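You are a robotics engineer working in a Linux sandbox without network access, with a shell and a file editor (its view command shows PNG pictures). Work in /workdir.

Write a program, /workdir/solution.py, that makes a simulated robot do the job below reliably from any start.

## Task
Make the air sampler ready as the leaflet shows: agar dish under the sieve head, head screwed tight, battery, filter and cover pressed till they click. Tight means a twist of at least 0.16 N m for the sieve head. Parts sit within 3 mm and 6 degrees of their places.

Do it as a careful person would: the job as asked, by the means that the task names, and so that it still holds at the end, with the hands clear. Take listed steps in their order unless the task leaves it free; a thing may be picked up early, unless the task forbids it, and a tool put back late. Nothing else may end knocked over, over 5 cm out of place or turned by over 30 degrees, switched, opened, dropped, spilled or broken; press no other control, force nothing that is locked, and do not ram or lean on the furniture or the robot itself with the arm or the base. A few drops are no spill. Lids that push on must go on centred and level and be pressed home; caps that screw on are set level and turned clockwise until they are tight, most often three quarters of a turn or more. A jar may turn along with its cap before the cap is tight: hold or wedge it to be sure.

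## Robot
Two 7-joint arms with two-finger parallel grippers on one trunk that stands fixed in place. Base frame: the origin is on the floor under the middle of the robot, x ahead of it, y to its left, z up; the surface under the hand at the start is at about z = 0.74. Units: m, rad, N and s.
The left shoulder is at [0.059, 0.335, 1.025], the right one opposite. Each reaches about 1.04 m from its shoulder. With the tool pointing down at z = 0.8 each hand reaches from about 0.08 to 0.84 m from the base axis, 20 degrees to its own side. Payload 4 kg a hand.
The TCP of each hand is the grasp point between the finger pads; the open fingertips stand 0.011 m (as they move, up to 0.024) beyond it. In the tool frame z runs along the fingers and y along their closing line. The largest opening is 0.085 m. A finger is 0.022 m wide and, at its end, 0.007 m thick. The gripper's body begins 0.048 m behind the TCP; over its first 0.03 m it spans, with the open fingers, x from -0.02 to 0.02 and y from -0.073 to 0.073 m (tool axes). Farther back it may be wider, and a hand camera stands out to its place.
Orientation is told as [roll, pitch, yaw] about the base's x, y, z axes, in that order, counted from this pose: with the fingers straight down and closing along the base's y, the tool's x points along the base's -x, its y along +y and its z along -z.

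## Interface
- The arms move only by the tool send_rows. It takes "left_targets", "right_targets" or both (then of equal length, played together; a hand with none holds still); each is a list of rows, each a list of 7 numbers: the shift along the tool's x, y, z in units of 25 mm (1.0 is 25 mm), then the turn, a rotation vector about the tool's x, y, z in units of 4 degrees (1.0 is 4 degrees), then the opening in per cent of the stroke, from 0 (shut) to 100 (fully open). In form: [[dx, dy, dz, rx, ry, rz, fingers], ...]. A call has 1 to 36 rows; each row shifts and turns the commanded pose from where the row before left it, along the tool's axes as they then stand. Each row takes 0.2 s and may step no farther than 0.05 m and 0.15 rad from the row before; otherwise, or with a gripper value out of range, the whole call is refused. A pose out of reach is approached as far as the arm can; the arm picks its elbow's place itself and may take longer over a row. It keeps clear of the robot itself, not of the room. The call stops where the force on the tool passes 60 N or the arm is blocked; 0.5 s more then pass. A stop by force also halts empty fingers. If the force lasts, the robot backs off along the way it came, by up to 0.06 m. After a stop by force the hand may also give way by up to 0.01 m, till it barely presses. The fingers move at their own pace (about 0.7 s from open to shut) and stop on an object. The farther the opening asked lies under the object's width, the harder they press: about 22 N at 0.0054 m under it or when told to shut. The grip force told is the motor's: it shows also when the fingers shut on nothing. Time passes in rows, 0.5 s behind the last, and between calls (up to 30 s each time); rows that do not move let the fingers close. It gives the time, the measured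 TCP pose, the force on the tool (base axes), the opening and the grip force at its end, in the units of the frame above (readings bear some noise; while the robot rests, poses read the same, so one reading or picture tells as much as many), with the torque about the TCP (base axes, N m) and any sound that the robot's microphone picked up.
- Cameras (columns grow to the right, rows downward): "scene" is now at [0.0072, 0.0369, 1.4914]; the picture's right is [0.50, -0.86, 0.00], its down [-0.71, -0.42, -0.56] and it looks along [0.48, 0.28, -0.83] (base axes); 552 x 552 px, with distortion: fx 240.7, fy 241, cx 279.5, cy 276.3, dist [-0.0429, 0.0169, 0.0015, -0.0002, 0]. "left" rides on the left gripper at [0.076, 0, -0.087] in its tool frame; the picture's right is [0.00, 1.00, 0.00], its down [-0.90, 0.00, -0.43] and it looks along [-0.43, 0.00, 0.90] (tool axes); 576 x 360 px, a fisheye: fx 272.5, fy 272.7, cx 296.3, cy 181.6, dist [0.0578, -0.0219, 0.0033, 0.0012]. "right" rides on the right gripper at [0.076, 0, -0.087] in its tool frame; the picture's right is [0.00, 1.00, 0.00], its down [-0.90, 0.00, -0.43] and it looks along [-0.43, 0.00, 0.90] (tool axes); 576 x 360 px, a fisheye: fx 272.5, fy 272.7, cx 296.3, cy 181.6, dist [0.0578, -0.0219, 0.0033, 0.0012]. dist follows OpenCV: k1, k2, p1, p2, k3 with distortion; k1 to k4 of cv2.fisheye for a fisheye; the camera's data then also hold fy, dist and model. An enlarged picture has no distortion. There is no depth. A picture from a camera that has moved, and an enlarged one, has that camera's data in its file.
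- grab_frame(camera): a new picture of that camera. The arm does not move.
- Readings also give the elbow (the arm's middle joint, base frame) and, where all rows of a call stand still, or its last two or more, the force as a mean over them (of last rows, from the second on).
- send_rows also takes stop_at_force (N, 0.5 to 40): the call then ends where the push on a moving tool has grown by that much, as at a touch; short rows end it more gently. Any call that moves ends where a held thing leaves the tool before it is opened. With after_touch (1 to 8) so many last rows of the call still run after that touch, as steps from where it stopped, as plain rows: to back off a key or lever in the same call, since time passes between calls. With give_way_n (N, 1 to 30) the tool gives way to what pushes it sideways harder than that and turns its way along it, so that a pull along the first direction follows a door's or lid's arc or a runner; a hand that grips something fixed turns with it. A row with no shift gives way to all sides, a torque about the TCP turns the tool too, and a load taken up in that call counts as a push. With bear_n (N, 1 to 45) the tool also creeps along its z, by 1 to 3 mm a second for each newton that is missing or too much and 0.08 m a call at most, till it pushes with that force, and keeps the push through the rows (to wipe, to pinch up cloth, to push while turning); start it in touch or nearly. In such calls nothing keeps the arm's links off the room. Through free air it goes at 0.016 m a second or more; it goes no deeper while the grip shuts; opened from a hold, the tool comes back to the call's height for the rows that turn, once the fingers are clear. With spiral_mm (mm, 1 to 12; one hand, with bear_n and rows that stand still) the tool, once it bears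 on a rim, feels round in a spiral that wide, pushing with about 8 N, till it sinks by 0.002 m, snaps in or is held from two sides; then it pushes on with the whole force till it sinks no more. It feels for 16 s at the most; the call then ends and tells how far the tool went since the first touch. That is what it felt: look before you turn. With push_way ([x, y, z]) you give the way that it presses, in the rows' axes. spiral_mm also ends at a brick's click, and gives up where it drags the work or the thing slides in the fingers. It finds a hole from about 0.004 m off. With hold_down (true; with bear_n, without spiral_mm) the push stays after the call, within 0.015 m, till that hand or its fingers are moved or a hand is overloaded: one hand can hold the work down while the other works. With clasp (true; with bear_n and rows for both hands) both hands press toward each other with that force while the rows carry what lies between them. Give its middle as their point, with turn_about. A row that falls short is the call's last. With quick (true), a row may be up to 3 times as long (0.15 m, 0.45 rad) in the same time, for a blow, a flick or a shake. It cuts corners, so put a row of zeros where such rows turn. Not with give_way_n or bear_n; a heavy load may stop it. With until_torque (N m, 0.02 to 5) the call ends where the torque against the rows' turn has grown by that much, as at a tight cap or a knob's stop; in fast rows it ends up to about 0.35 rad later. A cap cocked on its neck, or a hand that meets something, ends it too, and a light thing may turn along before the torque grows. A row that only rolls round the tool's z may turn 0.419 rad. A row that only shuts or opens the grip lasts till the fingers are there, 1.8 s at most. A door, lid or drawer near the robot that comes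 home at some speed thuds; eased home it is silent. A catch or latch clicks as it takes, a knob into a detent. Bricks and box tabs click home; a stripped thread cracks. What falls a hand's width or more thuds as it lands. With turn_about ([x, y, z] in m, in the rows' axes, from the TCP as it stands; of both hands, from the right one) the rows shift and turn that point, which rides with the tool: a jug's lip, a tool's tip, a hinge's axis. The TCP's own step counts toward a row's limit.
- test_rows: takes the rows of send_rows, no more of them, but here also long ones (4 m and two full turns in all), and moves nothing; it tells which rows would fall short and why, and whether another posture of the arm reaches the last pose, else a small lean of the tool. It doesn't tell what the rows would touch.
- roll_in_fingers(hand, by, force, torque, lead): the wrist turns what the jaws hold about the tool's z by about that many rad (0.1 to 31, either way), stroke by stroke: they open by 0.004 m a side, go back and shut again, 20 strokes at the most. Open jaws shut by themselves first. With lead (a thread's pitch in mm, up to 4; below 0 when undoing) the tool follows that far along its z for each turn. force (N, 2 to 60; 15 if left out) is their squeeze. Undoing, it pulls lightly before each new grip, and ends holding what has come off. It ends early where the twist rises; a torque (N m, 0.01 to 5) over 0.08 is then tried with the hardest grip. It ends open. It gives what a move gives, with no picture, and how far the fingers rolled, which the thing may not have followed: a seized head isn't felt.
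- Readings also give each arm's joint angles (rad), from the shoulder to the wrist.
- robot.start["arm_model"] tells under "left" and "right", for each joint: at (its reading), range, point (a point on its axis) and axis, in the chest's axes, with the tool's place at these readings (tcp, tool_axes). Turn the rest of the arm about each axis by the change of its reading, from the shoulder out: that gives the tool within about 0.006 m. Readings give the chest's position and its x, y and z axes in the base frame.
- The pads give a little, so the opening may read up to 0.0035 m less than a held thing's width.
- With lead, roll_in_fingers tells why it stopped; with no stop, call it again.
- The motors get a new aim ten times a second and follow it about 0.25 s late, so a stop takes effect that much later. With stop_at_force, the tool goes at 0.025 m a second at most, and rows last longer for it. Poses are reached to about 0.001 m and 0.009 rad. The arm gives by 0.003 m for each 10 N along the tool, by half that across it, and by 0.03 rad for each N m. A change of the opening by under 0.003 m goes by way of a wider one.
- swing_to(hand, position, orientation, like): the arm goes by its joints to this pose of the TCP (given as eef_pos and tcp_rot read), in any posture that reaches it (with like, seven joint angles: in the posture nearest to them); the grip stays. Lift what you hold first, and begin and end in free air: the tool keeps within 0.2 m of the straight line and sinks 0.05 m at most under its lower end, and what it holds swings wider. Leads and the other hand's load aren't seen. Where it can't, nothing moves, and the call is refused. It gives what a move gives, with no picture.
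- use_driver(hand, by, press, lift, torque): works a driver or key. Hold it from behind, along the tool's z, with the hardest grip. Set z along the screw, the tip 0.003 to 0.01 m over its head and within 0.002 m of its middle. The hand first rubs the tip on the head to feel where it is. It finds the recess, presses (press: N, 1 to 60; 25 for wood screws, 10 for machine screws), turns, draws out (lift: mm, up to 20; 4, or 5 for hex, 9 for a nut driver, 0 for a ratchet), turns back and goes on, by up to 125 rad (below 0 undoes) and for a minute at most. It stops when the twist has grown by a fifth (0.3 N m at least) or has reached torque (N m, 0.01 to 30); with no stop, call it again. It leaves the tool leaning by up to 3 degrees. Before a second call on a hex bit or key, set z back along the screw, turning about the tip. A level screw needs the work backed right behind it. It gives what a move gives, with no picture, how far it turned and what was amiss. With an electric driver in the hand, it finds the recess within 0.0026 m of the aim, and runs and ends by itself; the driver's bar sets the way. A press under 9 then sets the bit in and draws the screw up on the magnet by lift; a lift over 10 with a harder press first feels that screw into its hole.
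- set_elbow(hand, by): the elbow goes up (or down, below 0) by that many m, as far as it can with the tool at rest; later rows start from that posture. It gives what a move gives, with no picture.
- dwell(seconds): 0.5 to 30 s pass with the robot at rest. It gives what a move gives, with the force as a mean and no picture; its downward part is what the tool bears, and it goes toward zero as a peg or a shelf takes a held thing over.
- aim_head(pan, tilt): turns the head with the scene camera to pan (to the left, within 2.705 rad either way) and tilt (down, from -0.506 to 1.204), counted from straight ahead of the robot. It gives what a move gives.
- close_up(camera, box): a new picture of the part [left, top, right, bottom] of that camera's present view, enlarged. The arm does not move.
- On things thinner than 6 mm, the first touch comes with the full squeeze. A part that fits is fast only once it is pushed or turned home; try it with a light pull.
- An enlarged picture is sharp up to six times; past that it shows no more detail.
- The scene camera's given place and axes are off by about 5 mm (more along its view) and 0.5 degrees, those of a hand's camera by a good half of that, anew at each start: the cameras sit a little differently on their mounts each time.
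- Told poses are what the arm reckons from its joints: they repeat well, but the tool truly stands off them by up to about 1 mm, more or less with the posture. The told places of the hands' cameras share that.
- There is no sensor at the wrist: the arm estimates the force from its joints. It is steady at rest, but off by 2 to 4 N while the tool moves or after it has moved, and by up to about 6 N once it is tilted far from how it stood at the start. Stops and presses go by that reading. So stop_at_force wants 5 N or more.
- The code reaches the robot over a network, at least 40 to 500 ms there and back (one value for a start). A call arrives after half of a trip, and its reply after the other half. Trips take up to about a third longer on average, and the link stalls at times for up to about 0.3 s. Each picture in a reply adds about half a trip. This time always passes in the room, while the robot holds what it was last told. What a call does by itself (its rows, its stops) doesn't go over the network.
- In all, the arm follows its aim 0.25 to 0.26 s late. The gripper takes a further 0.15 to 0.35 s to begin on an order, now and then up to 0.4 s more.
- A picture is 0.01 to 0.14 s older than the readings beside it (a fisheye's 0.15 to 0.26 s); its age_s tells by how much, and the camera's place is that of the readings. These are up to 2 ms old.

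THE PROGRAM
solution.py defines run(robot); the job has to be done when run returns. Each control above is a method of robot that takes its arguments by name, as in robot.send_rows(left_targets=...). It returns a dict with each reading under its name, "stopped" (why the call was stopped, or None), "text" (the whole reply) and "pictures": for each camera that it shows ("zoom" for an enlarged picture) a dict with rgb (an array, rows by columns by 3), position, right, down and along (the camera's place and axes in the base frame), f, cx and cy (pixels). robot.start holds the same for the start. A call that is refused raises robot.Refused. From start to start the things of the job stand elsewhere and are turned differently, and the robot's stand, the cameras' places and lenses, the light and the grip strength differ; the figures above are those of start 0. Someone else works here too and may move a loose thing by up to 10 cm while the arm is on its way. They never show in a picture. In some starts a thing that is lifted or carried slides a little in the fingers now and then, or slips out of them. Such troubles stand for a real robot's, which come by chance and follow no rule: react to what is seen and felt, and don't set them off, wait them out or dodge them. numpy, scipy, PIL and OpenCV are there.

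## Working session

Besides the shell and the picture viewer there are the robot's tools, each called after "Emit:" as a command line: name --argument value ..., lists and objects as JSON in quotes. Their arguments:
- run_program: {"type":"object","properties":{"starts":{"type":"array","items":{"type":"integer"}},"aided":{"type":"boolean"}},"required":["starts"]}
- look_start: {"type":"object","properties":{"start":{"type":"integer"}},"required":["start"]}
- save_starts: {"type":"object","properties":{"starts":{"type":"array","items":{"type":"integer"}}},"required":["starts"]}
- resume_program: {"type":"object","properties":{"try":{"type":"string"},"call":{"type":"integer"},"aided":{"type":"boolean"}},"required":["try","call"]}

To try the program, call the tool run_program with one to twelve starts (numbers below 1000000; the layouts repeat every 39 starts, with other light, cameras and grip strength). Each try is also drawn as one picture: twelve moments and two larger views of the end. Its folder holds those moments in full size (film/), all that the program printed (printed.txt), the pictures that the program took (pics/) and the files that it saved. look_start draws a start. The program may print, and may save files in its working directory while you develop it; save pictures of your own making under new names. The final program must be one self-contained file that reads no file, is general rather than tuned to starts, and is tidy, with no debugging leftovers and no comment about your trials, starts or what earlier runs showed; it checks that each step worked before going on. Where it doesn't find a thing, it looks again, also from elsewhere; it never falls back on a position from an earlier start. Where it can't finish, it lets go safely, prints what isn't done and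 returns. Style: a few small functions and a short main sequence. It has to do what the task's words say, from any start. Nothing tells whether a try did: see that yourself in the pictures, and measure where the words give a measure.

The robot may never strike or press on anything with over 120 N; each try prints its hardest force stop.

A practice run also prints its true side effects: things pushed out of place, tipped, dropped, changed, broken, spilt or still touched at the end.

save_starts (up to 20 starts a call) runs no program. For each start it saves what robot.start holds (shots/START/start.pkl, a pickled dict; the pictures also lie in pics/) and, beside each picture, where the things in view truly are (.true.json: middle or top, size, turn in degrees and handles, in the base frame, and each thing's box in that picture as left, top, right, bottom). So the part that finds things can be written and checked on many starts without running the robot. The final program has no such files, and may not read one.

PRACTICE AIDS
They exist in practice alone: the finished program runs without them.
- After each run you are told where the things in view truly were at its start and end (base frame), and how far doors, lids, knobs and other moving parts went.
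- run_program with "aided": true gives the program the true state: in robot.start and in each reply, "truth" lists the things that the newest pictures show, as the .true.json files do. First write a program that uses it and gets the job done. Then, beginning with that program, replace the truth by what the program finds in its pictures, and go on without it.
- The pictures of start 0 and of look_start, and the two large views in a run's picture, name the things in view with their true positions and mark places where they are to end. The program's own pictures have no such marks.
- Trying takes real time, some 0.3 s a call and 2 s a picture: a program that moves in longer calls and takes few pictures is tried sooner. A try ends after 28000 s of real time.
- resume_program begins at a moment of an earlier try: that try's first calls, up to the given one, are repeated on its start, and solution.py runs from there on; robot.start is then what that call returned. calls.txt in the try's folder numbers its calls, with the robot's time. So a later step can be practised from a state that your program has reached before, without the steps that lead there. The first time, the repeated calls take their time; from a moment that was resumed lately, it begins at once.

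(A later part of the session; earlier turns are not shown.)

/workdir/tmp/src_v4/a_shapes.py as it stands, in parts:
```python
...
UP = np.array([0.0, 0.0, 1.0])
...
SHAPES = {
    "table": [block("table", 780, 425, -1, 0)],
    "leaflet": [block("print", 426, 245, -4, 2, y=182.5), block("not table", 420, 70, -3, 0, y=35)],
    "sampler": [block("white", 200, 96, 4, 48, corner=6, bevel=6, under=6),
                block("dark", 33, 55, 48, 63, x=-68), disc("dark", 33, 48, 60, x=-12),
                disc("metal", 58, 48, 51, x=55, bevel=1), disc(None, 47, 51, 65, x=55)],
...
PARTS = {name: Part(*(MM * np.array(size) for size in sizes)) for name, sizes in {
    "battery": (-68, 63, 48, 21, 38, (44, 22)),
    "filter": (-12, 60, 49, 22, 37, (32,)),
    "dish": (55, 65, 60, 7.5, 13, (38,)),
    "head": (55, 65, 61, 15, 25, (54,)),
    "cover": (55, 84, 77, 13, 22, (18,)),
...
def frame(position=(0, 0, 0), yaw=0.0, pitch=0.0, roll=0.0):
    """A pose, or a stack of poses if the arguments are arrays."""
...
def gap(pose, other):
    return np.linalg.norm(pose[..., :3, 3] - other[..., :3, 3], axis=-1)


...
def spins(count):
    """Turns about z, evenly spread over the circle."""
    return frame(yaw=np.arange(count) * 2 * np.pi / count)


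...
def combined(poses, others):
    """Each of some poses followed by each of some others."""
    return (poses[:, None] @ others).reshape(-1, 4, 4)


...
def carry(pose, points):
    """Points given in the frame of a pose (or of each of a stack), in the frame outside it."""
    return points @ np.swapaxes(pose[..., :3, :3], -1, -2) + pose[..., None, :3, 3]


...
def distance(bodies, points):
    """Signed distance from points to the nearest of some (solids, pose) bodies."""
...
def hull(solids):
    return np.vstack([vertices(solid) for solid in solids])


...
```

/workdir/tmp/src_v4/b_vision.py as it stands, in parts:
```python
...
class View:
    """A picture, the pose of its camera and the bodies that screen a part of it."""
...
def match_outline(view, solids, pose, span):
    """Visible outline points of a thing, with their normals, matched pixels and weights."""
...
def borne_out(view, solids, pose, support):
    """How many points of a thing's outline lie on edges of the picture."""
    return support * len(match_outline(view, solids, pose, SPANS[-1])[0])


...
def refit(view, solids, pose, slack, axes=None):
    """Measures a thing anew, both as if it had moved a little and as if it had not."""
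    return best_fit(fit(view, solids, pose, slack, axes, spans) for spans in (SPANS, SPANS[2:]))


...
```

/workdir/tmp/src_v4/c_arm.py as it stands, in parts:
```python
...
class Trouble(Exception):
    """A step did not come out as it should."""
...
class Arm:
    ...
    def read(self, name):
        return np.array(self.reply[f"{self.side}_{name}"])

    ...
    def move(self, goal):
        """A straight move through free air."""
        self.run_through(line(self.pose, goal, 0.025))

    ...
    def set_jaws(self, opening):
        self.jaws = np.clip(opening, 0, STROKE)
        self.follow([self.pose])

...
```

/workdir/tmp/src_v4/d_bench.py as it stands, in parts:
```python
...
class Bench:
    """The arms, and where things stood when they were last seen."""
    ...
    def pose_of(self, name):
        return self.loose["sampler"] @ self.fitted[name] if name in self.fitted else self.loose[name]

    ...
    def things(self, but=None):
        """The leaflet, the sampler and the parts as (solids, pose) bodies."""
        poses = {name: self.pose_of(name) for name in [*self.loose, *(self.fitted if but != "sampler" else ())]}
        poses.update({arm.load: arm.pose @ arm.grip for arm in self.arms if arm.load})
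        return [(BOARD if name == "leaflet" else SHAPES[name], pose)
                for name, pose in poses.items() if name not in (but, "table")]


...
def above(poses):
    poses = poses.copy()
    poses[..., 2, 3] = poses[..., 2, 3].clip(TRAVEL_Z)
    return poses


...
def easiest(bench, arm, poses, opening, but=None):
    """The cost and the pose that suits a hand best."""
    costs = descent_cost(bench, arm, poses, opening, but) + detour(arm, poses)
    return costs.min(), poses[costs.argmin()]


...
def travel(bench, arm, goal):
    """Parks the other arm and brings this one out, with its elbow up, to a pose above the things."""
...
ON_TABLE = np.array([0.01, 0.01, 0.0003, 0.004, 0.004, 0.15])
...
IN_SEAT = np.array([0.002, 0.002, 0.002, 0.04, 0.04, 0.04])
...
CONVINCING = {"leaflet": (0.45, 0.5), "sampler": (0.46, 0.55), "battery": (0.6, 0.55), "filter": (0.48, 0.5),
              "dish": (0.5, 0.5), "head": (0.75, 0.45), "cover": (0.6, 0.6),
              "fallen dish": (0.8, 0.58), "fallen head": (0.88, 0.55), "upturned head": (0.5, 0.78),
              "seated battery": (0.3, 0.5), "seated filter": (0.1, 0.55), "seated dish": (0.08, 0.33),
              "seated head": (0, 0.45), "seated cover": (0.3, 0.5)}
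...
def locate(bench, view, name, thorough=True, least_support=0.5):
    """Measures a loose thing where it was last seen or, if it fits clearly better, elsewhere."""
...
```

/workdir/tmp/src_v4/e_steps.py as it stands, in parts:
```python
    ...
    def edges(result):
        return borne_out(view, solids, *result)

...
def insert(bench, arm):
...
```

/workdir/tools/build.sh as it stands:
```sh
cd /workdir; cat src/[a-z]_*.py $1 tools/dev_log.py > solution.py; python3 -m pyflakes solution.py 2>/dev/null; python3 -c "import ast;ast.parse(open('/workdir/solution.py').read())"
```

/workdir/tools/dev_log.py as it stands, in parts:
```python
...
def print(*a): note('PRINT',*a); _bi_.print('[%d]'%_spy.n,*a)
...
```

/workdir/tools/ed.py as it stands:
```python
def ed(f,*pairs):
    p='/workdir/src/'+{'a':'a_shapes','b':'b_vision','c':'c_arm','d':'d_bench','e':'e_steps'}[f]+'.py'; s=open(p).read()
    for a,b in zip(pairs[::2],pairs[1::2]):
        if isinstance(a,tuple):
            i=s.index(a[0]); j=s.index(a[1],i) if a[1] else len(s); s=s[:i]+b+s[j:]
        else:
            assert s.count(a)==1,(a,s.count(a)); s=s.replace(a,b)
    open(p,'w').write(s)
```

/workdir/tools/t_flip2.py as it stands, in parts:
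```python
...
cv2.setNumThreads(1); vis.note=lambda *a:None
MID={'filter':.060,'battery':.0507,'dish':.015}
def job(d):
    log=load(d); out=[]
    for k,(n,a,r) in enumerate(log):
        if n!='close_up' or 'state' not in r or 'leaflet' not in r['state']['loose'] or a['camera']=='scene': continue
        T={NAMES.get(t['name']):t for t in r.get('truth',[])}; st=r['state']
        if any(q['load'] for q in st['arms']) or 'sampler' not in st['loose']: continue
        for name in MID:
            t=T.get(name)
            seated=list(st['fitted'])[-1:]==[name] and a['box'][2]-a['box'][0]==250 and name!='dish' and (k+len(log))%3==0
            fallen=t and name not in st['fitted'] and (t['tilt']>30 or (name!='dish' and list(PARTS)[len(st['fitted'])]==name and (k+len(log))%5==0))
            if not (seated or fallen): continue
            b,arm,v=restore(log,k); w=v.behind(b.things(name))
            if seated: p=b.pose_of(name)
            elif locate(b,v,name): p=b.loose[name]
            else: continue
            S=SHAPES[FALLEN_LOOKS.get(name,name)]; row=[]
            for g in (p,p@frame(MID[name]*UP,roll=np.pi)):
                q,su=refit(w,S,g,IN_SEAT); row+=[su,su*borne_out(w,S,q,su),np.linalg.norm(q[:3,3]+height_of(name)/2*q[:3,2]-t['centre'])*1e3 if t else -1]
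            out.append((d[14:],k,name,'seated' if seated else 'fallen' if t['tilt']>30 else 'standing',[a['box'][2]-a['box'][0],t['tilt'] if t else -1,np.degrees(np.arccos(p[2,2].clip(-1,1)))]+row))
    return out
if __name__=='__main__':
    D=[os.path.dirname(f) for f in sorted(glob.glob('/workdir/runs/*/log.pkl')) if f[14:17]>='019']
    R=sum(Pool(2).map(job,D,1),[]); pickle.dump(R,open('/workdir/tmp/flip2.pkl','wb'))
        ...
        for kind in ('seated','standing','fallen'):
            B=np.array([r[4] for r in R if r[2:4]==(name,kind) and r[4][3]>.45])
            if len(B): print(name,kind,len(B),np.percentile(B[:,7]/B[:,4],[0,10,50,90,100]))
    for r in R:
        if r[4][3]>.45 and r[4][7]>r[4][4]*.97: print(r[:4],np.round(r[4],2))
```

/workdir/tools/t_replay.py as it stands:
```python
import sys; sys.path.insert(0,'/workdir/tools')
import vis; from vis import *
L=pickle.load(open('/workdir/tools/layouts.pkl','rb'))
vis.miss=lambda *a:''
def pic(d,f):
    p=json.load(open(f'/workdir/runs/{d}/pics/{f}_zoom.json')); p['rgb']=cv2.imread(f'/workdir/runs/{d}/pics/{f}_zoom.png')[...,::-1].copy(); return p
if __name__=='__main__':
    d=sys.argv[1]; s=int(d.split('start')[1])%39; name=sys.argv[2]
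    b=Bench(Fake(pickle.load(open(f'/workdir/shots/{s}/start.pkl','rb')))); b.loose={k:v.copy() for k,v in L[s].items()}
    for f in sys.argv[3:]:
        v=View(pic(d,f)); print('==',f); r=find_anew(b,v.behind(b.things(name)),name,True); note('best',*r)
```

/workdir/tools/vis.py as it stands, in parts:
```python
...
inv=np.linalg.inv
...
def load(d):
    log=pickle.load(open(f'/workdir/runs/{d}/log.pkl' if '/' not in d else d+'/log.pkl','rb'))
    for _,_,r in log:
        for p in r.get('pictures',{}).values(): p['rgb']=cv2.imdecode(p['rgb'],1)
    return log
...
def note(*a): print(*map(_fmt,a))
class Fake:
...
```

```bash
cd /workdir && cat > /tmp/q.py <<'E'
import sys; sys.path.insert(0,'/workdir/tools')
from t_replay import *
F=frame(.06*UP,roll=np.pi)
for f in '061 063 066 073 076'.split():
    v=View(pic('049_start3929',f))
    for g in (frame((.6055,.2705,.7559),np.radians(-1.5),np.pi/2),frame((.6055,.2705,.7559),np.radians(-1.5),np.pi/2)@F):
        p,s=refit(v,SHAPES['filter'],g,ON_TABLE)
        print(f,round(s,2),[[round(match_outline(v,SHAPES['filter'],q,sp)[3].sum(),1) for q in (p,p@F)] for sp in (5,)],end='   ')
    print()
seat=frame((.667,.1,.74),np.radians(-115))@frame((-.012,0,.049))
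for f in '112 120 126 132 138'.split():
    v=View(pic('049_start3929',f)); p,s=refit(v,SHAPES['filter'],seat,IN_SEAT*2)
    print(f,round(s,2),[round(match_outline(v,SHAPES['filter'],q,sp)[3].sum(),1) for sp in (5,2.5) for q in (p,p@F)])
E
python3 /tmp/q.py | sed 's/np.float64//g'
python3 - <<'E'
s=open('/workdir/tools/t_flip2.py').read()
s=s.replace(",'dish':.015}","}").replace("q,su=refit(w,S,g,IN_SEAT); row+=[su,su*borne_out(w,S,q,su),","q=g; m=match_outline(w,S,q,5)[3]; row+=[len(m),m.sum(),").replace("if seated: p=b.pose_of(name)","if seated: p=refit(w,SHAPES[name],b.pose_of(name),IN_SEAT)[0]").replace("r[4][3]>.45","r[4][4]>10").replace("r[4][4]*.97","r[4][4]*.99 or r[2]=='filter' and r[4][8]<r[4][5]").replace("f[14:17]>='019'","f[14:17]>='019' and 'start3918' not in f").replace("        T={","        if '021_start40' in d and k>140: continue\n        T={")
open('/workdir/tools/t_flip3.py','w').write(s)
E
time timeout 500 python3 tools/t_flip3.py
```

```text
061 0.84 [[(67.8), (75.3)]]   061 0.9 [[(75.6), (66.6)]]   
063 0.8 [[(76.6), (85.7)]]   063 0.79 [[(87.2), (77.4)]]   
066 0.68 [[(192.7), (207.7)]]   066 0.67 [[(208.9), (192.1)]]   
073 0.8 [[(78.7), (87.5)]]   073 0.75 [[(88.4), (79.2)]]   
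076 0.65 [[(197.2), (208.6)]]   076 0.71 [[(209.9), (197.6)]]   
112 0.91 [(88.0), (106.7), (97.9), (119.6)]
120 0.88 [(79.6), (92.7), (90.0), (104.4)]
126 0.82 [(146.9), (166.8), (154.7), (181.8)]
132 0.87 [(80.3), (92.9), (91.4), (103.7)]
138 0.83 [(146.4), (166.9), (156.8), (181.9)]
filter seated 36 [0.83 1.01 1.1  1.15 1.23]
filter standing 49 [0.84 0.99 1.08 1.14 1.17]
filter fallen 122 [0.39 0.76 0.83 0.97 1.34]
battery seated 33 [0.58 0.61 0.66 0.85 0.95]
battery standing 63 [0.56 0.68 0.89 1.02 1.34]
battery fallen 177 [0.36 0.62 0.8  0.93 1.49]
('020_start17', 39, 'filter', 'standing') [250.     0.     0.03 223.   168.13   0.78 295.   181.36  11.49]
('020_start17', 49, 'filter', 'standing') [250.     0.     0.08 223.   167.36   1.58 296.   180.42  11.59]
('021_start12', 55, 'filter', 'seated') [250.     0.     0.14 208.    77.94   0.59 273.    87.14  10.9 ]
('021_start15', 43, 'filter', 'standing') [360.     0.     0.01  90.    67.56   0.71 118.    68.44  11.51]
('021_start16', 46, 'filter', 'standing') [250.     0.     0.04 225.   169.41   0.65 298.   182.91  11.61]
('021_start17', 95, 'filter', 'standing') [360.     0.     0.02  92.    61.34   0.72 122.    65.53  11.47]
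('021_start18', 39, 'filter', 'standing') [360.     0.     0.   101.    61.67   0.66 133.    71.87  11.51]
('021_start18', 48, 'filter', 'fallen') [360.    90.    89.99 113.    85.91   9.04 130.    86.53   2.38]
('021_start18', 67, 'filter', 'fallen') [360.   180.   179.99 114.    56.08   0.93  96.    56.07  10.53]
('021_start18', 84, 'filter', 'fallen') [250.    90.    89.99 275.   197.56   0.47 343.   200.88  11.05]
('021_start19', 63, 'filter', 'standing') [360.     0.     0.01  93.    67.19   0.93 123.    72.34  11.54]
('021_start40', 40, 'filter', 'standing') [360.     0.     0.03  98.    61.52   0.62 129.    70.53  11.48]
('021_start56', 55, 'filter', 'seated') [250.     0.     1.44 158.   126.13   1.46 254.   126.68   9.7 ]
('024_start39', 43, 'filter', 'fallen') [250.    64.     0.02 244.   140.9   38.02 322.   157.7   40.81]
('024_start42', 40, 'filter', 'standing') [360.     0.     0.02 109.    45.61   0.68 143.    47.92  11.5 ]
('024_start42', 55, 'filter', 'seated') [250.     0.     0.41 187.    95.72   1.2  288.   104.7   10.08]
('024_start44', 47, 'filter', 'standing') [360.     0.     0.02 101.    69.42   0.72 133.    77.68  11.48]
('024_start47', 66, 'filter', 'seated') [250.     0.     0.33 206.    81.89   0.39 266.    83.92  10.63]
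('024_start48', 21, 'battery', 'standing') [360.     0.     0.01 126.    72.72   0.49  84.    72.51   0.49]
('024_start49', 19, 'battery', 'standing') [360.     0.     0.01 132.    76.1    2.95 125.    77.88   2.95]
('024_start50', 19, 'battery', 'standing') [360.     0.     0.   117.    81.64   0.4  111.    82.4    0.4 ]
('024_start50', 39, 'filter', 'standing') [360.     0.     0.02 100.    70.02   0.63 130.    79.55  11.51]
('024_start51', 65, 'filter', 'seated') [250.     0.     0.83 178.    99.31   0.99 279.   110.73  10.24]
('024_start52', 72, 'filter', 'standing') [250.     0.     0.39 228.   162.76   1.11 304.   173.46  10.  ]
('025_start45', 61, 'filter', 'seated') [250.     0.     1.01 173.   113.78   1.33 268.   114.99   9.85]
('025_start48', 19, 'battery', 'standing') [360.     0.     0.01 129.    95.91   0.76 139.    97.37   0.76]
('025_start48', 49, 'filter', 'standing') [360.     0.     0.02  97.    67.24   1.04 128.    72.92  11.52]
('025_start49', 55, 'filter', 'seated') [250.     0.     0.39 131.   109.38   1.28 203.   110.24  10.1 ]
('025_start53', 41, 'filter', 'standing') [250.     0.     0.03 234.   168.97   0.82 311.   190.91  11.48]
('025_start54', 59, 'filter', 'seated') [250.     0.     0.76 164.    82.97   2.5  231.    85.18   8.57]
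('025_start57', 39, 'filter', 'standing') [360.     0.     0.01 102.    65.07   0.71 134.    74.25  11.65]
('025_start84', 24, 'battery', 'standing') [360.     0.     0.02 115.    64.32   1.44 110.    68.     1.44]
('025_start84', 59, 'filter', 'standing') [250.     0.     0.05 216.   158.04   0.62 289.   158.24  11.59]
('025_start87', 56, 'filter', 'seated') [250.     0.     0.91 171.   133.9    1.31 277.   135.94   9.91]
('026_start80', 54, 'filter', 'seated') [250.     0.     1.19 167.   113.27   1.46 267.   124.92   9.67]
('026_start81', 50, 'filter', 'standing') [360.     0.     0.06 109.    62.17   0.61 142.    69.85  11.48]
('026_start81', 65, 'filter', 'seated') [250.     0.     0.97 180.   115.67   1.17 270.   128.99   9.87]
('026_start82', 43, 'filter', 'standing') [360.     0.     0.01  93.    55.91   0.86 123.    56.61  11.59]
('026_start82', 59, 'filter', 'seated') [250.     0.     0.71 174.   104.27   2.99 244.   104.88   8.17]
('026_start83', 67, 'filter', 'seated') [250.     0.     0.16 206.    99.84   1.37 270.   115.44  10.26]
('026_start86', 21, 'battery', 'standing') [360.     0.     0.02 113.    67.32   1.43 108.    69.42   1.43]
('026_start86', 46, 'filter', 'standing') [250.     0.     0.04 201.   148.45   0.73 273.   150.71  11.6 ]
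('026_start86', 60, 'filter', 'seated') [250.     0.     0.92 176.   123.     1.75 258.   130.29   9.96]
('026_start90', 54, 'filter', 'seated') [250.     0.     0.78 171.    84.37   1.43 269.    95.97   9.73]
('026_start91', 55, 'filter', 'seated') [250.     0.     0.61 180.   101.2    1.25 277.   107.43  10.03]
('026_start92', 54, 'filter', 'seated') [250.     0.     0.55 175.   113.5    0.86 278.   128.03  10.18]
('026_start93', 43, 'filter', 'standing') [360.     0.     0.01  90.    64.03   0.59 119.    67.58  11.5 ]
('027_start118', 54, 'filter', 'seated') [250.     0.     0.99 186.   121.32   0.8  279.   141.5   10.24]
('027_start119', 41, 'filter', 'standing') [250.     0.     0.04 233.   192.92   1.81 308.   212.86  11.68]
('027_start123', 21, 'battery', 'standing') [360.     0.     0.    90.    45.52   0.95  88.    45.55   0.95]
('027_start123', 46, 'filter', 'standing') [250.     0.     0.05 211.   159.28   0.81 282.   160.01  11.57]
('027_start80', 55, 'filter', 'seated') [250.     0.     1.1  174.   115.22   1.52 259.   127.5    9.58]
('027_start95', 55, 'filter', 'seated') [250.     0.     0.82 176.   102.21   1.51 281.   110.71   9.72]
('027_start96', 41, 'filter', 'standing') [250.     0.     0.04 234.   119.68   1.27 309.   126.82  11.66]
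('027_start97', 39, 'filter', 'standing') [360.     0.     0.    93.    62.85   3.42 123.    65.34  11.98]
('027_start97', 49, 'filter', 'standing') [250.     0.     0.02 231.   137.05   2.27 306.   154.96  11.61]
('031_start34', 99, 'filter', 'seated') [250.     0.     0.72 185.   114.33   0.93 297.   133.86  10.72]
('032_start14', 57, 'battery', 'fallen') [360.    90.    90.    28.    16.86   2.21  43.    23.3    2.21]
('032_start9', 67, 'battery', 'fallen') [360.    90.    90.    25.    18.29   1.98  32.    18.81   1.98]
('032_start9', 74, 'battery', 'fallen') [360.    90.    90.    53.    42.57   1.07  97.    43.1    1.07]
('033_start0', 129, 'filter', 'fallen') [360.    90.    90.04  61.    35.91   3.79  71.    37.99  14.32]
('033_start0', 137, 'filter', 'fallen') [360.    90.    90.    61.    36.16   1.85  69.    36.47  12.08]
('033_start20', 76, 'filter', 'fallen') [360.    90.    90.    79.    52.11   9.6   81.    59.07   1.51]
('033_start9', 21, 'battery', 'standing') [360.     0.     0.02 121.    68.93   0.37  81.    69.23   0.37]
('033_start9', 74, 'filter', 'fallen') [360.    90.    90.    56.    34.47  10.18  72.    45.34   0.88]
('033_start9', 75, 'filter', 'fallen') [360.    90.    89.99  55.    34.43  10.12  72.    46.27   0.98]
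('033_start9', 78, 'filter', 'fallen') [360.    90.    89.99  56.    34.05  10.32  72.    45.08   0.85]
('034_start112', 44, 'filter', 'fallen') [250.    87.     0.07 235.   168.41  63.56 310.   187.82  65.8 ]
('034_start112', 105, 'filter', 'standing') [360.     0.     0.32 100.    66.53   0.87 131.    75.35  11.44]
('034_start153', 43, 'filter', 'standing') [360.     0.     0.01  65.    44.61   1.93  96.    45.52  11.69]
('034_start154', 19, 'battery', 'standing') [360.     0.     0.   109.    75.68   2.42 104.    75.84   2.42]
('034_start154', 39, 'filter', 'standing') [360.     0.     0.01  93.    64.3    1.03 123.    72.57  11.55]
('034_start154', 55, 'filter', 'seated') [250.     0.     0.65 172.   123.2    2.92 243.   124.91   8.34]
('034_start17', 41, 'filter', 'standing') [250.     0.     0.03 223.   169.96   0.57 295.   182.04  11.48]
('034_start18', 54, 'filter', 'seated') [250.     0.     0.58 190.   121.66   1.67 279.   136.14  10.22]
('034_start23', 47, 'filter', 'standing') [360.     0.     0.02  92.    57.14   0.73 121.    63.05  11.51]
('034_start34', 44, 'filter', 'standing') [250.     0.     0.04 236.   172.98   1.16 311.   192.86  11.64]
('034_start40', 50, 'filter', 'standing') [360.     0.     0.02  99.    62.84   0.96 129.    70.74  10.59]
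('034_start40', 65, 'filter', 'seated') [250.     0.     1.78 168.   114.81   1.45 249.   127.52   9.94]
('034_start84', 48, 'filter', 'standing') [250.     0.     0.02 216.   156.98   0.75 288.   156.14  11.59]
('036_start102', 41, 'filter', 'standing') [250.     0.     0.03 229.   154.37   0.71 306.   169.39  11.44]
('036_start111', 40, 'filter', 'standing') [360.     0.     0.01  99.    69.35   0.97 130.    77.88  11.53]
('036_start111', 56, 'filter', 'seated') [250.     0.     1.37 179.   133.91   1.62 263.   152.06   9.57]
('036_start112', 42, 'filter', 'standing') [360.     0.     0.03 102.    68.24   0.59 134.    79.24  11.5 ]
('036_start169', 55, 'filter', 'seated') [250.     0.     0.58 181.    88.49   1.38 283.    91.01   9.62]
('036_start180', 41, 'filter', 'standing') [250.     0.     0.04 231.   155.68   0.79 305.   168.85  11.6 ]
('036_start188', 21, 'battery', 'standing') [360.     0.     0.03 139.   104.63   0.75 134.   104.58   0.75]
('036_start188', 58, 'filter', 'seated') [250.     0.     0.32  98.    51.33   1.73  97.    55.33  11.07]
('036_start190', 67, 'filter', 'standing') [360.     0.     0.02 102.    63.06   1.28 134.    70.26  11.49]
('038_start200', 19, 'battery', 'standing') [360.     0.     0.01  87.    62.18   1.24  97.    64.16   1.24]
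('038_start203', 19, 'battery', 'standing') [360.     0.     0.01  82.    58.75   2.27  79.    67.5    2.27]
('038_start203', 59, 'filter', 'seated') [250.     0.     1.18 182.   130.13   1.4  246.   132.38  11.74]
('038_start215', 24, 'battery', 'standing') [360.     0.     0.01 116.    55.41   0.74 103.    56.38   0.74]
('038_start215', 44, 'filter', 'standing') [250.     0.     0.02 227.   117.94   0.97 300.   134.09  11.49]
('038_start221', 39, 'filter', 'standing') [360.     0.     0.02 101.    67.55   1.54 132.    75.07  11.63]
('043_start10', 41, 'filter', 'standing') [250.     0.     0.   133.   106.03   1.37 203.   106.19  11.6 ]
('043_start18', 54, 'filter', 'seated') [250.     0.     1.17 180.   121.16   1.88 279.   136.25  10.01]
('043_start19', 21, 'battery', 'standing') [360.     0.     0.01 107.    83.44   0.88 101.    83.22   0.88]
('043_start19', 41, 'filter', 'standing') [250.     0.     0.03 218.   153.81   0.65 290.   153.85  11.6 ]
('043_start23', 70, 'filter', 'seated') [250.     0.     1.47 165.   117.44   2.53 245.   133.62   9.2 ]
('043_start23', 91, 'filter', 'seated') [250.     0.     0.54  94.    50.86   0.63  93.    50.58  11.25]
('043_start28', 60, 'filter', 'seated') [250.     0.     1.27 143.   107.32   2.26 228.   131.65   8.85]
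('043_start5', 165, 'filter', 'seated') [250.     0.     0.75 208.   120.86   0.54 272.   135.83  10.77]
('044_start10', 19, 'battery', 'standing') [360.     0.     0.01  63.    33.69   2.14  76.    44.98   2.14]
('044_start10', 39, 'filter', 'standing') [360.     0.     0.    63.    44.97   1.27  94.    46.47  11.55]
('044_start18', 55, 'filter', 'seated') [250.     0.     0.86 175.   119.44   2.1  279.   137.23   9.85]
('044_start19', 21, 'battery', 'standing') [360.     0.     0.01 107.    82.91   1.1  102.    83.93   1.1 ]
('044_start19', 41, 'filter', 'standing') [250.     0.     0.04 221.   155.14   0.64 292.   154.01  11.57]
('044_start23', 37, 'battery', 'fallen') [250.    90.    89.99 231.   113.27   0.78 233.   169.11   0.78]
('044_start23', 111, 'filter', 'standing') [360.     0.     0.08  92.    60.21   0.65 121.    66.71  11.45]
real	3m10.139s
user	6m12.192s
sys	0m3.860s
```

```bash
cd /workdir && grep -h -B12 "top press" runs/*/notes.txt | grep -e "top press" -e "plan press" -e "send_rows" | cut -c1-220 | sed 's/stopped in row.*pose is now//' | tail -24; python3 - <<'E'
import pickle,numpy as np
R=pickle.load(open('/workdir/tmp/flip2.pkl','rb'))
for name in ('filter','battery'):
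  for box in (360,250):
    B=np.array([r[4] for r in R if r[2]==name and r[3]=='fallen' and abs(r[4][2]-90)<30 and r[4][4]>10 and r[4][0]==box]); print(name,box,np.sort(B[:,7]/B[:,4]).round(2)[-14:],np.sort(B[:,7]-B[:,4]).round(0)[-14:],len(B))
E
```

```text
[38 83] plan press the battery 0.03337 left <405.9 212.3 863.6 | 87.5 -0.2 0.1>
[40 88] plan press the battery 0.004361 left <405.9 212.2 863.6 | 87.5 -0.2 0.1>
[42 95]    .. send_rows {'stop_at_force': 32} None snap [-5.8, 8.3, 29.3] [-0.8, -1.6, -0.5]
[42 95] top press [ 0.66  3.77 -0.64] [-5.8  8.3 29.3]
filter 360 [0.89 0.91 0.91 0.91 0.96 0.97 0.97 1.01 1.01 1.06 1.13 1.32 1.32 1.34] [-7. -7. -7. -2. -2. -2. -1.  0.  1.  2.  7. 11. 11. 12.] 97
filter 250 [0.76 0.77 0.78 0.79 0.79 0.83 0.84 0.84 1.02] [-54. -51. -48. -47. -39. -37. -36. -33.   3.] 9
battery 360 [0.92 0.93 0.93 0.93 0.93 0.94 0.94 0.94 0.95 0.97 0.98 1.01 1.03 1.38] [-4. -4. -3. -3. -3. -3. -3. -2. -2. -1. -1.  1.  1.  6.] 145
battery 250 [0.62 0.63 0.64 0.64 0.64 0.64 0.66 0.67 0.68 0.73 0.81 0.85 0.97 1.49] [-108. -101.  -93.  -87.  -70.  -66.  -64.  -63.  -62.  -40.  -19.  -11.
   -2.   56.] 23
```

```bash
cd /workdir && grep -H "load .*tilt 1[5-8][0-9]" runs/*/notes.txt | cut -c1-140 | awk -F: '!s[$1]++'; cd tools && python3 - <<'E'
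from ed import ed
ed('d',('def right_way_round','def locate'),'''def looks_reversed(view, name, pose):
    """Whether a part shows to be end for end: the head by its open end, others by their coloured edges."""
    other = pose @ end_for_end(name)
    if name == "head" and (inv(pose) @ view.pose)[2, 3] > 0.7 * gap(pose, view.pose):
        to_beat = max(CONVINCING["upturned head"][1], refit(view, SHAPES[name], pose, ON_TABLE)[1])
        return refit(view, SHAPES["upturned head"], other, ON_TABLE)[1] > to_beat
    if name in ("battery", "filter") and abs(pose[2, 2]) < 0.5:
        kept, turned = (match_outline(view, SHAPES[name], way, 5)[-1].sum() for way in (pose, other))
        note("  way round", name, kept, turned)
        return turned > 1.03 * kept + 2
    return False


def right_way_round(view, name, pose, before):
    """Parts that look alike from both ends lie the way round that they did, unless they show otherwise."""
    if name in ("battery", "filter", "head") and pose[:2, 2] @ before[:2, 2] < -0.75:
        pose = pose @ end_for_end(name)
    return pose @ end_for_end(name) if view.is_close and looks_reversed(view, name, pose) else pose


''',
('    if support and name == "head"','    return support > 0'),'''    if support:
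        bench.loose[name] = right_way_round(view, name, pose, bench.loose.get(name, pose))
''',
'''    body = max(SHAPES[name], key=lambda solid: solid.half_x * solid.half_y * (solid.high - solid.low))
''','''    body = body_of(name)
''')
ed('a','''def grounded(''','''def body_of(name):
    return max(SHAPES[name], key=lambda solid: solid.half_x * solid.half_y * (solid.high - solid.low))


def end_for_end(name):
    """The half turn that swaps the ends of a part's widest stretch."""
    wide = hull([solid for solid in SHAPES[name] if solid.half_x > 0.9 * body_of(name).half_x])[:, 2]
    return frame((wide.min() + wide.max()) * UP, roll=np.pi)


def grounded(''')
E
cd /workdir; cat > /tmp/q.py <<'E'
import sys; sys.path.insert(0,'/workdir/tools')
from t_replay import *
print({n:end_for_end(n)[2,3] for n in [*PARTS,'sampler','leaflet']})
b=Bench(Fake(pickle.load(open(f'/workdir/shots/29/start.pkl','rb')))); b.loose={k:v.copy() for k,v in L[29].items()}
n=vis.note; vis.note=lambda *a:None
for f in '051 053 061 063 066 073 076'.split():
    v=View(pic('049_start3929',f)); r=locate(b,v,'filter'); n(f,r,b.loose['filter'])
E
python3 /tmp/q.py
```

```text
runs/043_start10/notes.txt:[139 329]   load 0.5481 <730.9 270.3 863.8 | 125.8 0.2 0.6> MISS [ 4.   3.5 -4.1] tilt 180 slid <-4.0 -0.1 5.3 | 
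runs/043_start5/notes.txt:[285 714]   load 0.5844 <415.9 332.3 863.9 | -32.6 -0.4 0.1> MISS [ 3.8 -4.7 -3. ] tilt 180 slid <-4.2 0.2 5.0 | -
runs/044_start10/notes.txt:[158 410]   load 0.5815 <722.3 264.7 858.2 | -83.8 -0.3 -0.1> MISS [ 0.4 -2.2 -6.7] tilt 179 slid <-4.7 -0.1 6.8 
runs/044_start5/notes.txt:[164 425]   load 0.5274 <411.7 333.4 873.5 | 97.7 0.0 0.0> MISS [-0.3 -0.6  5.6] tilt 180 slid <2.6 0.0 -3.9 | 0.1
{'battery': np.float64(0.0507), 'filter': np.float64(0.06), 'dish': np.float64(0.01511), 'head': np.float64(0.03221), 'cover': np.float64(0.01), 'sampler': np.float64(0.052000000000000005), 'leaflet': np.float64(-0.002)}
051 True <732.7 268.4 740.0 | -58.9 0.0 -0.0>
053 True <682.6 269.4 740.0 | -0.2 -0.0 0.0>
061 True <665.3 269.6 755.9 | -1.8 90.0 179.2>
063 True <664.3 269.5 755.3 | -6.4 87.4 174.7>
066 True <663.8 269.9 755.5 | -6.4 87.5 174.6>
073 True <664.3 269.5 755.5 | -6.3 87.5 174.6>
076 True <664.9 269.5 756.0 | -152.6 90.0 28.8>
```

```bash
cd /workdir && cat tmp/drop.py; cat > tmp/topple.py <<'E'
_LIMIT=330
_pick=pick_up; _dropped={'dish','head','cover'}; _rng=None
def pick_up(bench,name):
    global _rng
    if name=='dish': raise SystemError('dev done')
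    arm=_pick(bench,name)
    if name not in _dropped:
        _dropped.add(name)
        _rng=_rng or np.random.default_rng(int(abs(bench.loose['table'][0,3])*1e6))
        pts=carry(bench.loose['table'],np.c_[_rng.uniform(-.3,.3,200),_rng.uniform(-.1,.05,200),np.full(200,_rng.uniform(.03,.06))])
        pts=pts[distance(bench.things(name),pts)>.045]; pts=pts[np.argsort(np.linalg.norm(pts-arm.pose[:3,3],axis=1))[:3]]
        c,pose=easiest(bench,arm,combined(frame(pts),spins(24))@frame(pitch=_rng.uniform(.45,.75))@frame(yaw=_rng.uniform(0,6.28))@inv(arm.grip),arm.read('opening')+.02,name)
        if np.isinf(c): return arm
        travel(bench,arm,above(pose)); arm.move(pose)
        arm.set_jaws(arm.read('opening')+.03); arm.load=None; arm.move(above(pose))
        note('DROPPED',name)
        raise Trouble('dev drop '+name)
    return arm
E
sh tools/build.sh tmp/topple.py
```

```text
_LIMIT=520
_pick=pick_up; _dropped=set(); _rng=None
def pick_up(bench,name):
    global _rng
    arm=_pick(bench,name)
    if name not in _dropped:
        _dropped.add(name)
        _rng=_rng or np.random.default_rng(int(abs(bench.loose['table'][0,3])*1e6))
        tilt={'battery':.6,'filter':.5}.get(name,.2)*_rng.choice([-1,1])
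        arm.move(shifted(arm.pose,-_rng.uniform(0,.03)*UP)@frame(pitch=tilt))
        arm.set_jaws(arm.read('opening')+.02); arm.set_jaws(0); arm.load=None
        note('DROPPED',name)
        raise Trouble('dev drop '+name)
    return arm
```

Emit:
run_program --starts '[3929,1,4,7,13,21,26,33,36,38]' --aided true

```text
start 3929: the program ran to its end; ended at 234 s after 103 calls; force stops 0; side effects: none; picture: runs/050_start3929/film.png
truly, at the start (base frame, m): air sampler middle [0.667, 0.1, 0.772], turned -115.0 degrees; agar dish middle [0.467, -0.055, 0.747], turned 130.0 degrees; battery pack middle [0.541, -0.008, 0.765], turned -107.0 degrees; exhaust filter middle [0.733, 0.268, 0.764], turned -59.0 degrees; sieve head middle [0.604, 0.224, 0.756], turned 137.0 degrees; dust cover middle [0.496, -0.185, 0.753], turned 99.0 degrees; leaflet middle [0.759, -0.038, 0.887], turned -135.0 degrees
truly, at the end (base frame, m): air sampler middle [0.667, 0.1, 0.772], turned -115.0 degrees; agar dish middle [0.467, -0.055, 0.747], turned 130.0 degrees; battery pack middle [0.696, 0.161, 0.813], turned 65.0 degrees; exhaust filter middle [0.672, 0.111, 0.814], turned 136.0 degrees; sieve head middle [0.604, 0.224, 0.756], turned 137.0 degrees; dust cover middle [0.496, -0.185, 0.753], turned 99.0 degrees; leaflet middle [0.759, -0.038, 0.887], turned -135.0 degrees
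[31] Trouble: dev drop battery
[83] Trouble: dev drop filter
[103] dev done

start 1: the program ran to its end; ended at 265 s after 131 calls; force stops 0; side effects: none; picture: runs/050_start1/film.png
truly, at the start (base frame, m): air sampler middle [0.364, 0.406, 0.772], turned -69.0 degrees; agar dish middle [0.226, 0.614, 0.747], turned -118.0 degrees; battery pack middle [0.391, 0.601, 0.765], turned -9.0 degrees; exhaust filter middle [0.474, 0.642, 0.764], turned 86.0 degrees; sieve head middle [0.426, 0.218, 0.756], turned 77.0 degrees; dust cover middle [0.295, 0.236, 0.753], turned -110.0 degrees; leaflet middle [0.566, 0.392, 0.887], turned -91.0 degrees
truly, at the end (base frame, m): air sampler middle [0.364, 0.406, 0.772], turned -69.0 degrees; agar dish middle [0.226, 0.614, 0.747], turned -118.0 degrees; battery pack middle [0.34, 0.47, 0.814], turned 111.0 degrees; exhaust filter middle [0.36, 0.418, 0.814], turned -116.0 degrees; sieve head middle [0.426, 0.218, 0.756], turned 77.0 degrees; dust cover middle [0.295, 0.236, 0.753], turned -110.0 degrees; leaflet middle [0.566, 0.392, 0.887], turned -91.0 degrees
truly, parts that move: sample box right lid wing turns from 90 (shut) to 0 (open) degrees: 0 at the start, 0 to 0 on the way, 0 at the end; sample box right back ear turns from 90 (shut) to 0 (open) degrees: 0 at the start, 0 to 0 on the way, 0 at the end
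[26] Trouble: stopped in row 5 (left hand): the held thing left the tool; the commanded pose is now the measured one
[40] Trouble: dev drop battery
[64] Trouble: stopped in row 7 (left hand): the held thing left the tool; the commanded pose is now the measured one
[97] Trouble: dev drop filter
[131] dev done

start 4: the program ran to its end; ended at 305 s after 150 calls; force stops 0; side effects: none; picture: runs/050_start4/film.png
truly, at the start (base frame, m): air sampler middle [0.617, -0.002, 0.772], turned 112.0 degrees; agar dish middle [0.553, -0.269, 0.747], turned 81.0 degrees; battery pack middle [0.711, 0.099, 0.765], turned 138.0 degrees; exhaust filter middle [0.763, 0.077, 0.764], turned -80.0 degrees; sieve head middle [0.564, -0.166, 0.756], turned 31.0 degrees; dust cover middle [0.425, -0.172, 0.753], turned -14.0 degrees
truly, at the end (base frame, m): air sampler middle [0.617, -0.002, 0.772], turned 112.0 degrees; agar dish middle [0.553, -0.269, 0.747], turned 81.0 degrees; battery pack middle [0.642, -0.065, 0.814], turned 112.0 degrees; exhaust filter middle [0.621, -0.013, 0.814], turned -97.0 degrees; sieve head middle [0.564, -0.166, 0.756], turned 31.0 degrees; dust cover middle [0.425, -0.172, 0.753], turned -14.0 degrees; leaflet middle [0.831, -0.073, 0.887], turned -135.0 degrees
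[30] Trouble: dev drop battery
[95] Trouble: dev drop filter
[117] Trouble: the filter is no longer where it was
[127] Trouble: the filter is no longer where it was
[150] dev done

start 7: the program ran to its end; ended at 769 s after 279 calls; force stops 0; side effects: sampler filter on the floor; picture: runs/050_start7/film.png
truly, at the start (base frame, m): air sampler middle [0.597, -0.102, 0.772], turned 90.0 degrees; agar dish middle [0.384, -0.198, 0.747], turned 163.0 degrees; battery pack middle [0.703, 0.067, 0.765], turned 133.0 degrees; exhaust filter middle [0.732, 0.034, 0.764], turned -133.0 degrees; sieve head middle [0.458, -0.221, 0.756], turned 44.0 degrees; dust cover middle [0.384, -0.321, 0.753], turned -63.0 degrees; leaflet middle [0.771, -0.209, 0.887], turned -130.0 degrees
truly, at the end (base frame, m): air sampler middle [0.597, -0.102, 0.772], turned 90.0 degrees; agar dish middle [0.384, -0.198, 0.747], turned 163.0 degrees; battery pack middle [0.597, -0.17, 0.814], turned 90.0 degrees; exhaust filter middle [0.299, 0.017, 0.016], turned -56.0 degrees; sieve head middle [0.458, -0.221, 0.756], turned 44.0 degrees; dust cover middle [0.384, -0.321, 0.753], turned -63.0 degrees
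truly, parts that move: sample box right lid wing turns from 90 (shut) to 0 (open) degrees: 0 at the start, 0 to 0 on the way, 0 at the end; sample box right back ear turns from 90 (shut) to 0 (open) degrees: 0 at the start, 0 to 0 on the way, 0 at the end; sample box right side turns from 90 (shut) to 0 (open) degrees: 0 at the start, 0 to 0 on the way, 0 at the end
[34] Trouble: dev drop battery
[60] Trouble: stopped in row 6 (right hand): the held thing left the tool; the commanded pose is now the measured one
[122] Trouble: stopped in row 6 (right hand): the held thing left the tool; the commanded pose is now the measured one
[137] Trouble: stopped in row 5 (right hand): the held thing left the tool; the commanded pose is now the measured one
[156] Trouble: stopped in row 7 (left hand): the held thing left the tool; the commanded pose is now the measured one
[175] Trouble: the filter is nowhere to be seen
[195] Trouble: the filter is nowhere to be seen
[215] Trouble: the filter is nowhere to be seen
[235] Trouble: the filter is nowhere to be seen
[255] Trouble: the filter is nowhere to be seen
[275] Trouble: the filter is nowhere to be seen
[279] Not fitted and secured: filter, dish, head, cover

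start 13: the program ran to its end; ended at 384 s after 169 calls; force stops 0; side effects: none; picture: runs/050_start13/film.png
truly, at the start (base frame, m): air sampler middle [0.694, 0.104, 0.772], turned -144.0 degrees; agar dish middle [0.354, 0.001, 0.747], turned -2.0 degrees; battery pack middle [0.606, 0.169, 0.765], turned -118.0 degrees; exhaust filter middle [0.658, 0.21, 0.764], turned -42.0 degrees; sieve head middle [0.507, 0.021, 0.756], turned -144.0 degrees; dust cover middle [0.452, -0.068, 0.753], turned -13.0 degrees; leaflet middle [0.724, -0.073, 0.887], turned -135.0 degrees
truly, at the end (base frame, m): air sampler middle [0.694, 0.104, 0.772], turned -144.0 degrees; agar dish middle [0.354, 0.001, 0.747], turned -2.0 degrees; battery pack middle [0.749, 0.144, 0.814], turned 36.0 degrees; exhaust filter middle [0.587, 0.243, 0.756], turned 51.0 degrees; sieve head middle [0.507, 0.021, 0.756], turned -144.0 degrees; dust cover middle [0.452, -0.068, 0.753], turned -13.0 degrees
[26] Trouble: stopped in row 5 (left hand): the held thing left the tool; the commanded pose is now the measured one
[40] Trouble: dev drop battery
[100] Trouble: dev drop filter
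[114] Trouble: the filter is no longer where it was
[124] Trouble: the filter is no longer where it was
[134] Trouble: the filter is no longer where it was
[144] Trouble: the filter is no longer where it was
[154] Trouble: the filter is no longer where it was
[164] Trouble: the filter is no longer where it was
[169] Not fitted and secured: filter, dish, head, cover

start 21: the program ran to its end; ended at 319 s after 127 calls; force stops 0; side effects: none; picture: runs/050_start21/film.png
truly, at the start (base frame, m): air sampler middle [0.623, -0.061, 0.772], turned 32.0 degrees; agar dish middle [0.406, -0.131, 0.747], turned -56.0 degrees; battery pack middle [0.806, 0.167, 0.765], turned -34.0 degrees; exhaust filter middle [0.735, 0.114, 0.764], turned -127.0 degrees; sieve head middle [0.343, -0.216, 0.756], turned -96.0 degrees; dust cover middle [0.422, -0.318, 0.753], turned -94.0 degrees; leaflet middle [0.698, -0.207, 0.887], turned -136.0 degrees
truly, at the end (base frame, m): air sampler middle [0.623, -0.061, 0.772], turned 32.0 degrees; agar dish middle [0.406, -0.131, 0.747], turned -56.0 degrees; battery pack middle [0.565, -0.097, 0.814], turned -149.0 degrees; exhaust filter middle [0.613, -0.067, 0.814], turned 90.0 degrees; sieve head middle [0.343, -0.216, 0.756], turned -96.0 degrees; dust cover middle [0.422, -0.318, 0.753], turned -94.0 degrees; leaflet middle [0.698, -0.207, 0.887], turned -136.0 degrees
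truly, parts that move: sample box right lid wing turns from 90 (shut) to 0 (open) degrees: 0 at the start, 0 to 0 on the way, 0 at the end; sample box right back ear turns from 90 (shut) to 0 (open) degrees: 0 at the start, 0 to 0 on the way, 0 at the end; sample box right side turns from 90 (shut) to 0 (open) degrees: 0 at the start, 0 to 0 on the way, 0 at the end
[34] Trouble: dev drop battery
[99] Trouble: dev drop filter
[127] dev done

start 26: the program ran to its end; ended at 386 s after 157 calls; force stops 0; side effects: none; picture: runs/050_start26/film.png
truly, at the start (base frame, m): air sampler middle [0.626, 0.048, 0.772], turned -117.0 degrees; agar dish middle [0.424, -0.033, 0.747], turned -54.0 degrees; battery pack middle [0.497, 0.112, 0.765], turned 103.0 degrees; exhaust filter middle [0.73, 0.348, 0.764], turned -91.0 degrees; sieve head middle [0.515, -0.108, 0.756], turned 41.0 degrees; dust cover middle [0.342, -0.112, 0.753], turned -129.0 degrees; leaflet middle [0.724, -0.073, 0.887], turned -135.0 degrees
truly, at the end (base frame, m): air sampler middle [0.626, 0.048, 0.772], turned -117.0 degrees; agar dish middle [0.424, -0.033, 0.747], turned -54.0 degrees; battery pack middle [0.656, 0.109, 0.813], turned -117.0 degrees; exhaust filter middle [0.508, 0.094, 0.756], turned -30.0 degrees; sieve head middle [0.515, -0.108, 0.756], turned 41.0 degrees; dust cover middle [0.342, -0.112, 0.753], turned -129.0 degrees
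truly, parts that move: sample box right back ear turns from 90 (shut) to 0 (open) degrees: 0 at the start, 0 to 0 on the way, 0 at the end; sample box right lid wing turns from 90 (shut) to 0 (open) degrees: 0 at the start, 0 to 0 on the way, 0 at the end; sample box right side turns from 90 (shut) to 0 (open) degrees: 0 at the start, 0 to 0 on the way, 0 at the end; sample box right front ear turns from 90 (shut) to 0 (open) degrees: -0 at the start, -0 to -0 on the way, -0 at the end
[30] Trouble: dev drop battery
[82] Trouble: dev drop filter
[102] Trouble: the filter is no longer where it was
[112] Trouble: the filter is no longer where it was
[122] Trouble: the filter is no longer where it was
[132] Trouble: the filter is no longer where it was
[142] Trouble: the filter is no longer where it was
[152] Trouble: the filter is no longer where it was
[157] Not fitted and secured: filter, dish, head, cover

start 33: the program ran to its end; ended at 170 s after 83 calls; force stops 0; side effects: none; picture: runs/050_start33/film.png
truly, at the start (base frame, m): air sampler middle [0.649, 0.221, 0.772], turned 111.0 degrees; agar dish middle [0.43, -0.096, 0.747], turned 34.0 degrees; battery pack middle [0.799, 0.274, 0.765], turned 73.0 degrees; exhaust filter middle [0.533, 0.141, 0.764], turned -88.0 degrees; sieve head middle [0.478, -0.175, 0.756], turned 55.0 degrees; dust cover middle [0.484, -0.031, 0.753], turned 149.0 degrees; leaflet middle [0.704, -0.006, 0.887], turned -137.0 degrees
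truly, at the end (base frame, m): air sampler middle [0.649, 0.221, 0.772], turned 111.0 degrees; agar dish middle [0.43, -0.096, 0.747], turned 34.0 degrees; battery pack middle [0.673, 0.158, 0.813], turned 111.0 degrees; exhaust filter middle [0.653, 0.21, 0.814], turned -66.0 degrees; sieve head middle [0.478, -0.175, 0.756], turned 55.0 degrees; dust cover middle [0.484, -0.031, 0.753], turned 149.0 degrees; leaflet middle [0.704, -0.006, 0.887], turned -137.0 degrees
[30] Trouble: dev drop battery
[62] Trouble: dev drop filter
[83] dev done

start 36: the program ran to its end; ended at 527 s after 177 calls; force stops 0; side effects: sampler battery on the floor; picture: runs/050_start36/film.png
truly, at the start (base frame, m): air sampler middle [0.653, -0.004, 0.772], turned -61.0 degrees; agar dish middle [0.564, -0.204, 0.747], turned -127.0 degrees; battery pack middle [0.708, 0.166, 0.765], turned -147.0 degrees; exhaust filter middle [0.865, 0.096, 0.764], turned 159.0 degrees; sieve head middle [0.526, -0.128, 0.756], turned 19.0 degrees; dust cover middle [0.426, -0.159, 0.753], turned 149.0 degrees; leaflet middle [0.794, -0.144, 0.887], turned -135.0 degrees
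truly, at the end (base frame, m): air sampler middle [0.653, -0.004, 0.772], turned -61.0 degrees; agar dish middle [0.564, -0.204, 0.747], turned -127.0 degrees; battery pack middle [0.326, 0.08, 0.011], turned 117.0 degrees; exhaust filter middle [0.865, 0.096, 0.764], turned 159.0 degrees; sieve head middle [0.526, -0.128, 0.756], turned 19.0 degrees; dust cover middle [0.426, -0.159, 0.753], turned 149.0 degrees
truly, parts that move: sample box right lid wing turns from 90 (shut) to 0 (open) degrees: 0 at the start, 0 to 0 on the way, 0 at the end; sample box right back ear turns from 90 (shut) to 0 (open) degrees: 0 at the start, 0 to 0 on the way, 0 at the end
[33] Trouble: dev drop battery
[56] Trouble: the battery is nowhere to be seen
[80] Trouble: the battery is nowhere to be seen
[103] Trouble: the battery is nowhere to be seen
[127] Trouble: the battery is nowhere to be seen
[150] Trouble: the battery is nowhere to be seen
[173] Trouble: the battery is nowhere to be seen
[177] Not fitted and secured: battery, filter, dish, head, cover

start 38: the program ran to its end; ended at 391 s after 162 calls; force stops 0; side effects: none; picture: runs/050_start38/film.png
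truly, at the start (base frame, m): air sampler middle [0.506, -0.185, 0.772], turned 123.0 degrees; agar dish middle [0.366, -0.241, 0.747], turned 40.0 degrees; battery pack middle [0.724, -0.045, 0.765], turned -166.0 degrees; exhaust filter middle [0.777, 0.095, 0.764], turned 35.0 degrees; sieve head middle [0.623, 0.004, 0.756], turned 60.0 degrees; dust cover middle [0.434, -0.308, 0.753], turned 54.0 degrees; leaflet middle [0.733, -0.255, 0.887], turned -135.0 degrees
truly, at the end (base frame, m): air sampler middle [0.506, -0.185, 0.772], turned 123.0 degrees; agar dish middle [0.366, -0.241, 0.747], turned 40.0 degrees; battery pack middle [0.543, -0.242, 0.813], turned 123.0 degrees; exhaust filter middle [0.513, -0.195, 0.814], turned -113.0 degrees; sieve head middle [0.623, 0.004, 0.756], turned 60.0 degrees; dust cover middle [0.434, -0.308, 0.753], turned 54.0 degrees; leaflet middle [0.734, -0.255, 0.887], turned -136.0 degrees
truly, parts that move: sample box right lid wing turns from 90 (shut) to 0 (open) degrees: 0 at the start, 0 to 0 on the way, 0 at the end; sample box right back ear turns from 90 (shut) to 0 (open) degrees: 0 at the start, 0 to 0 on the way, 0 at the end
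[31] Trouble: dev drop battery
[50] Trouble: the battery is no longer where it was
[126] Trouble: dev drop filter
[162] dev done
```

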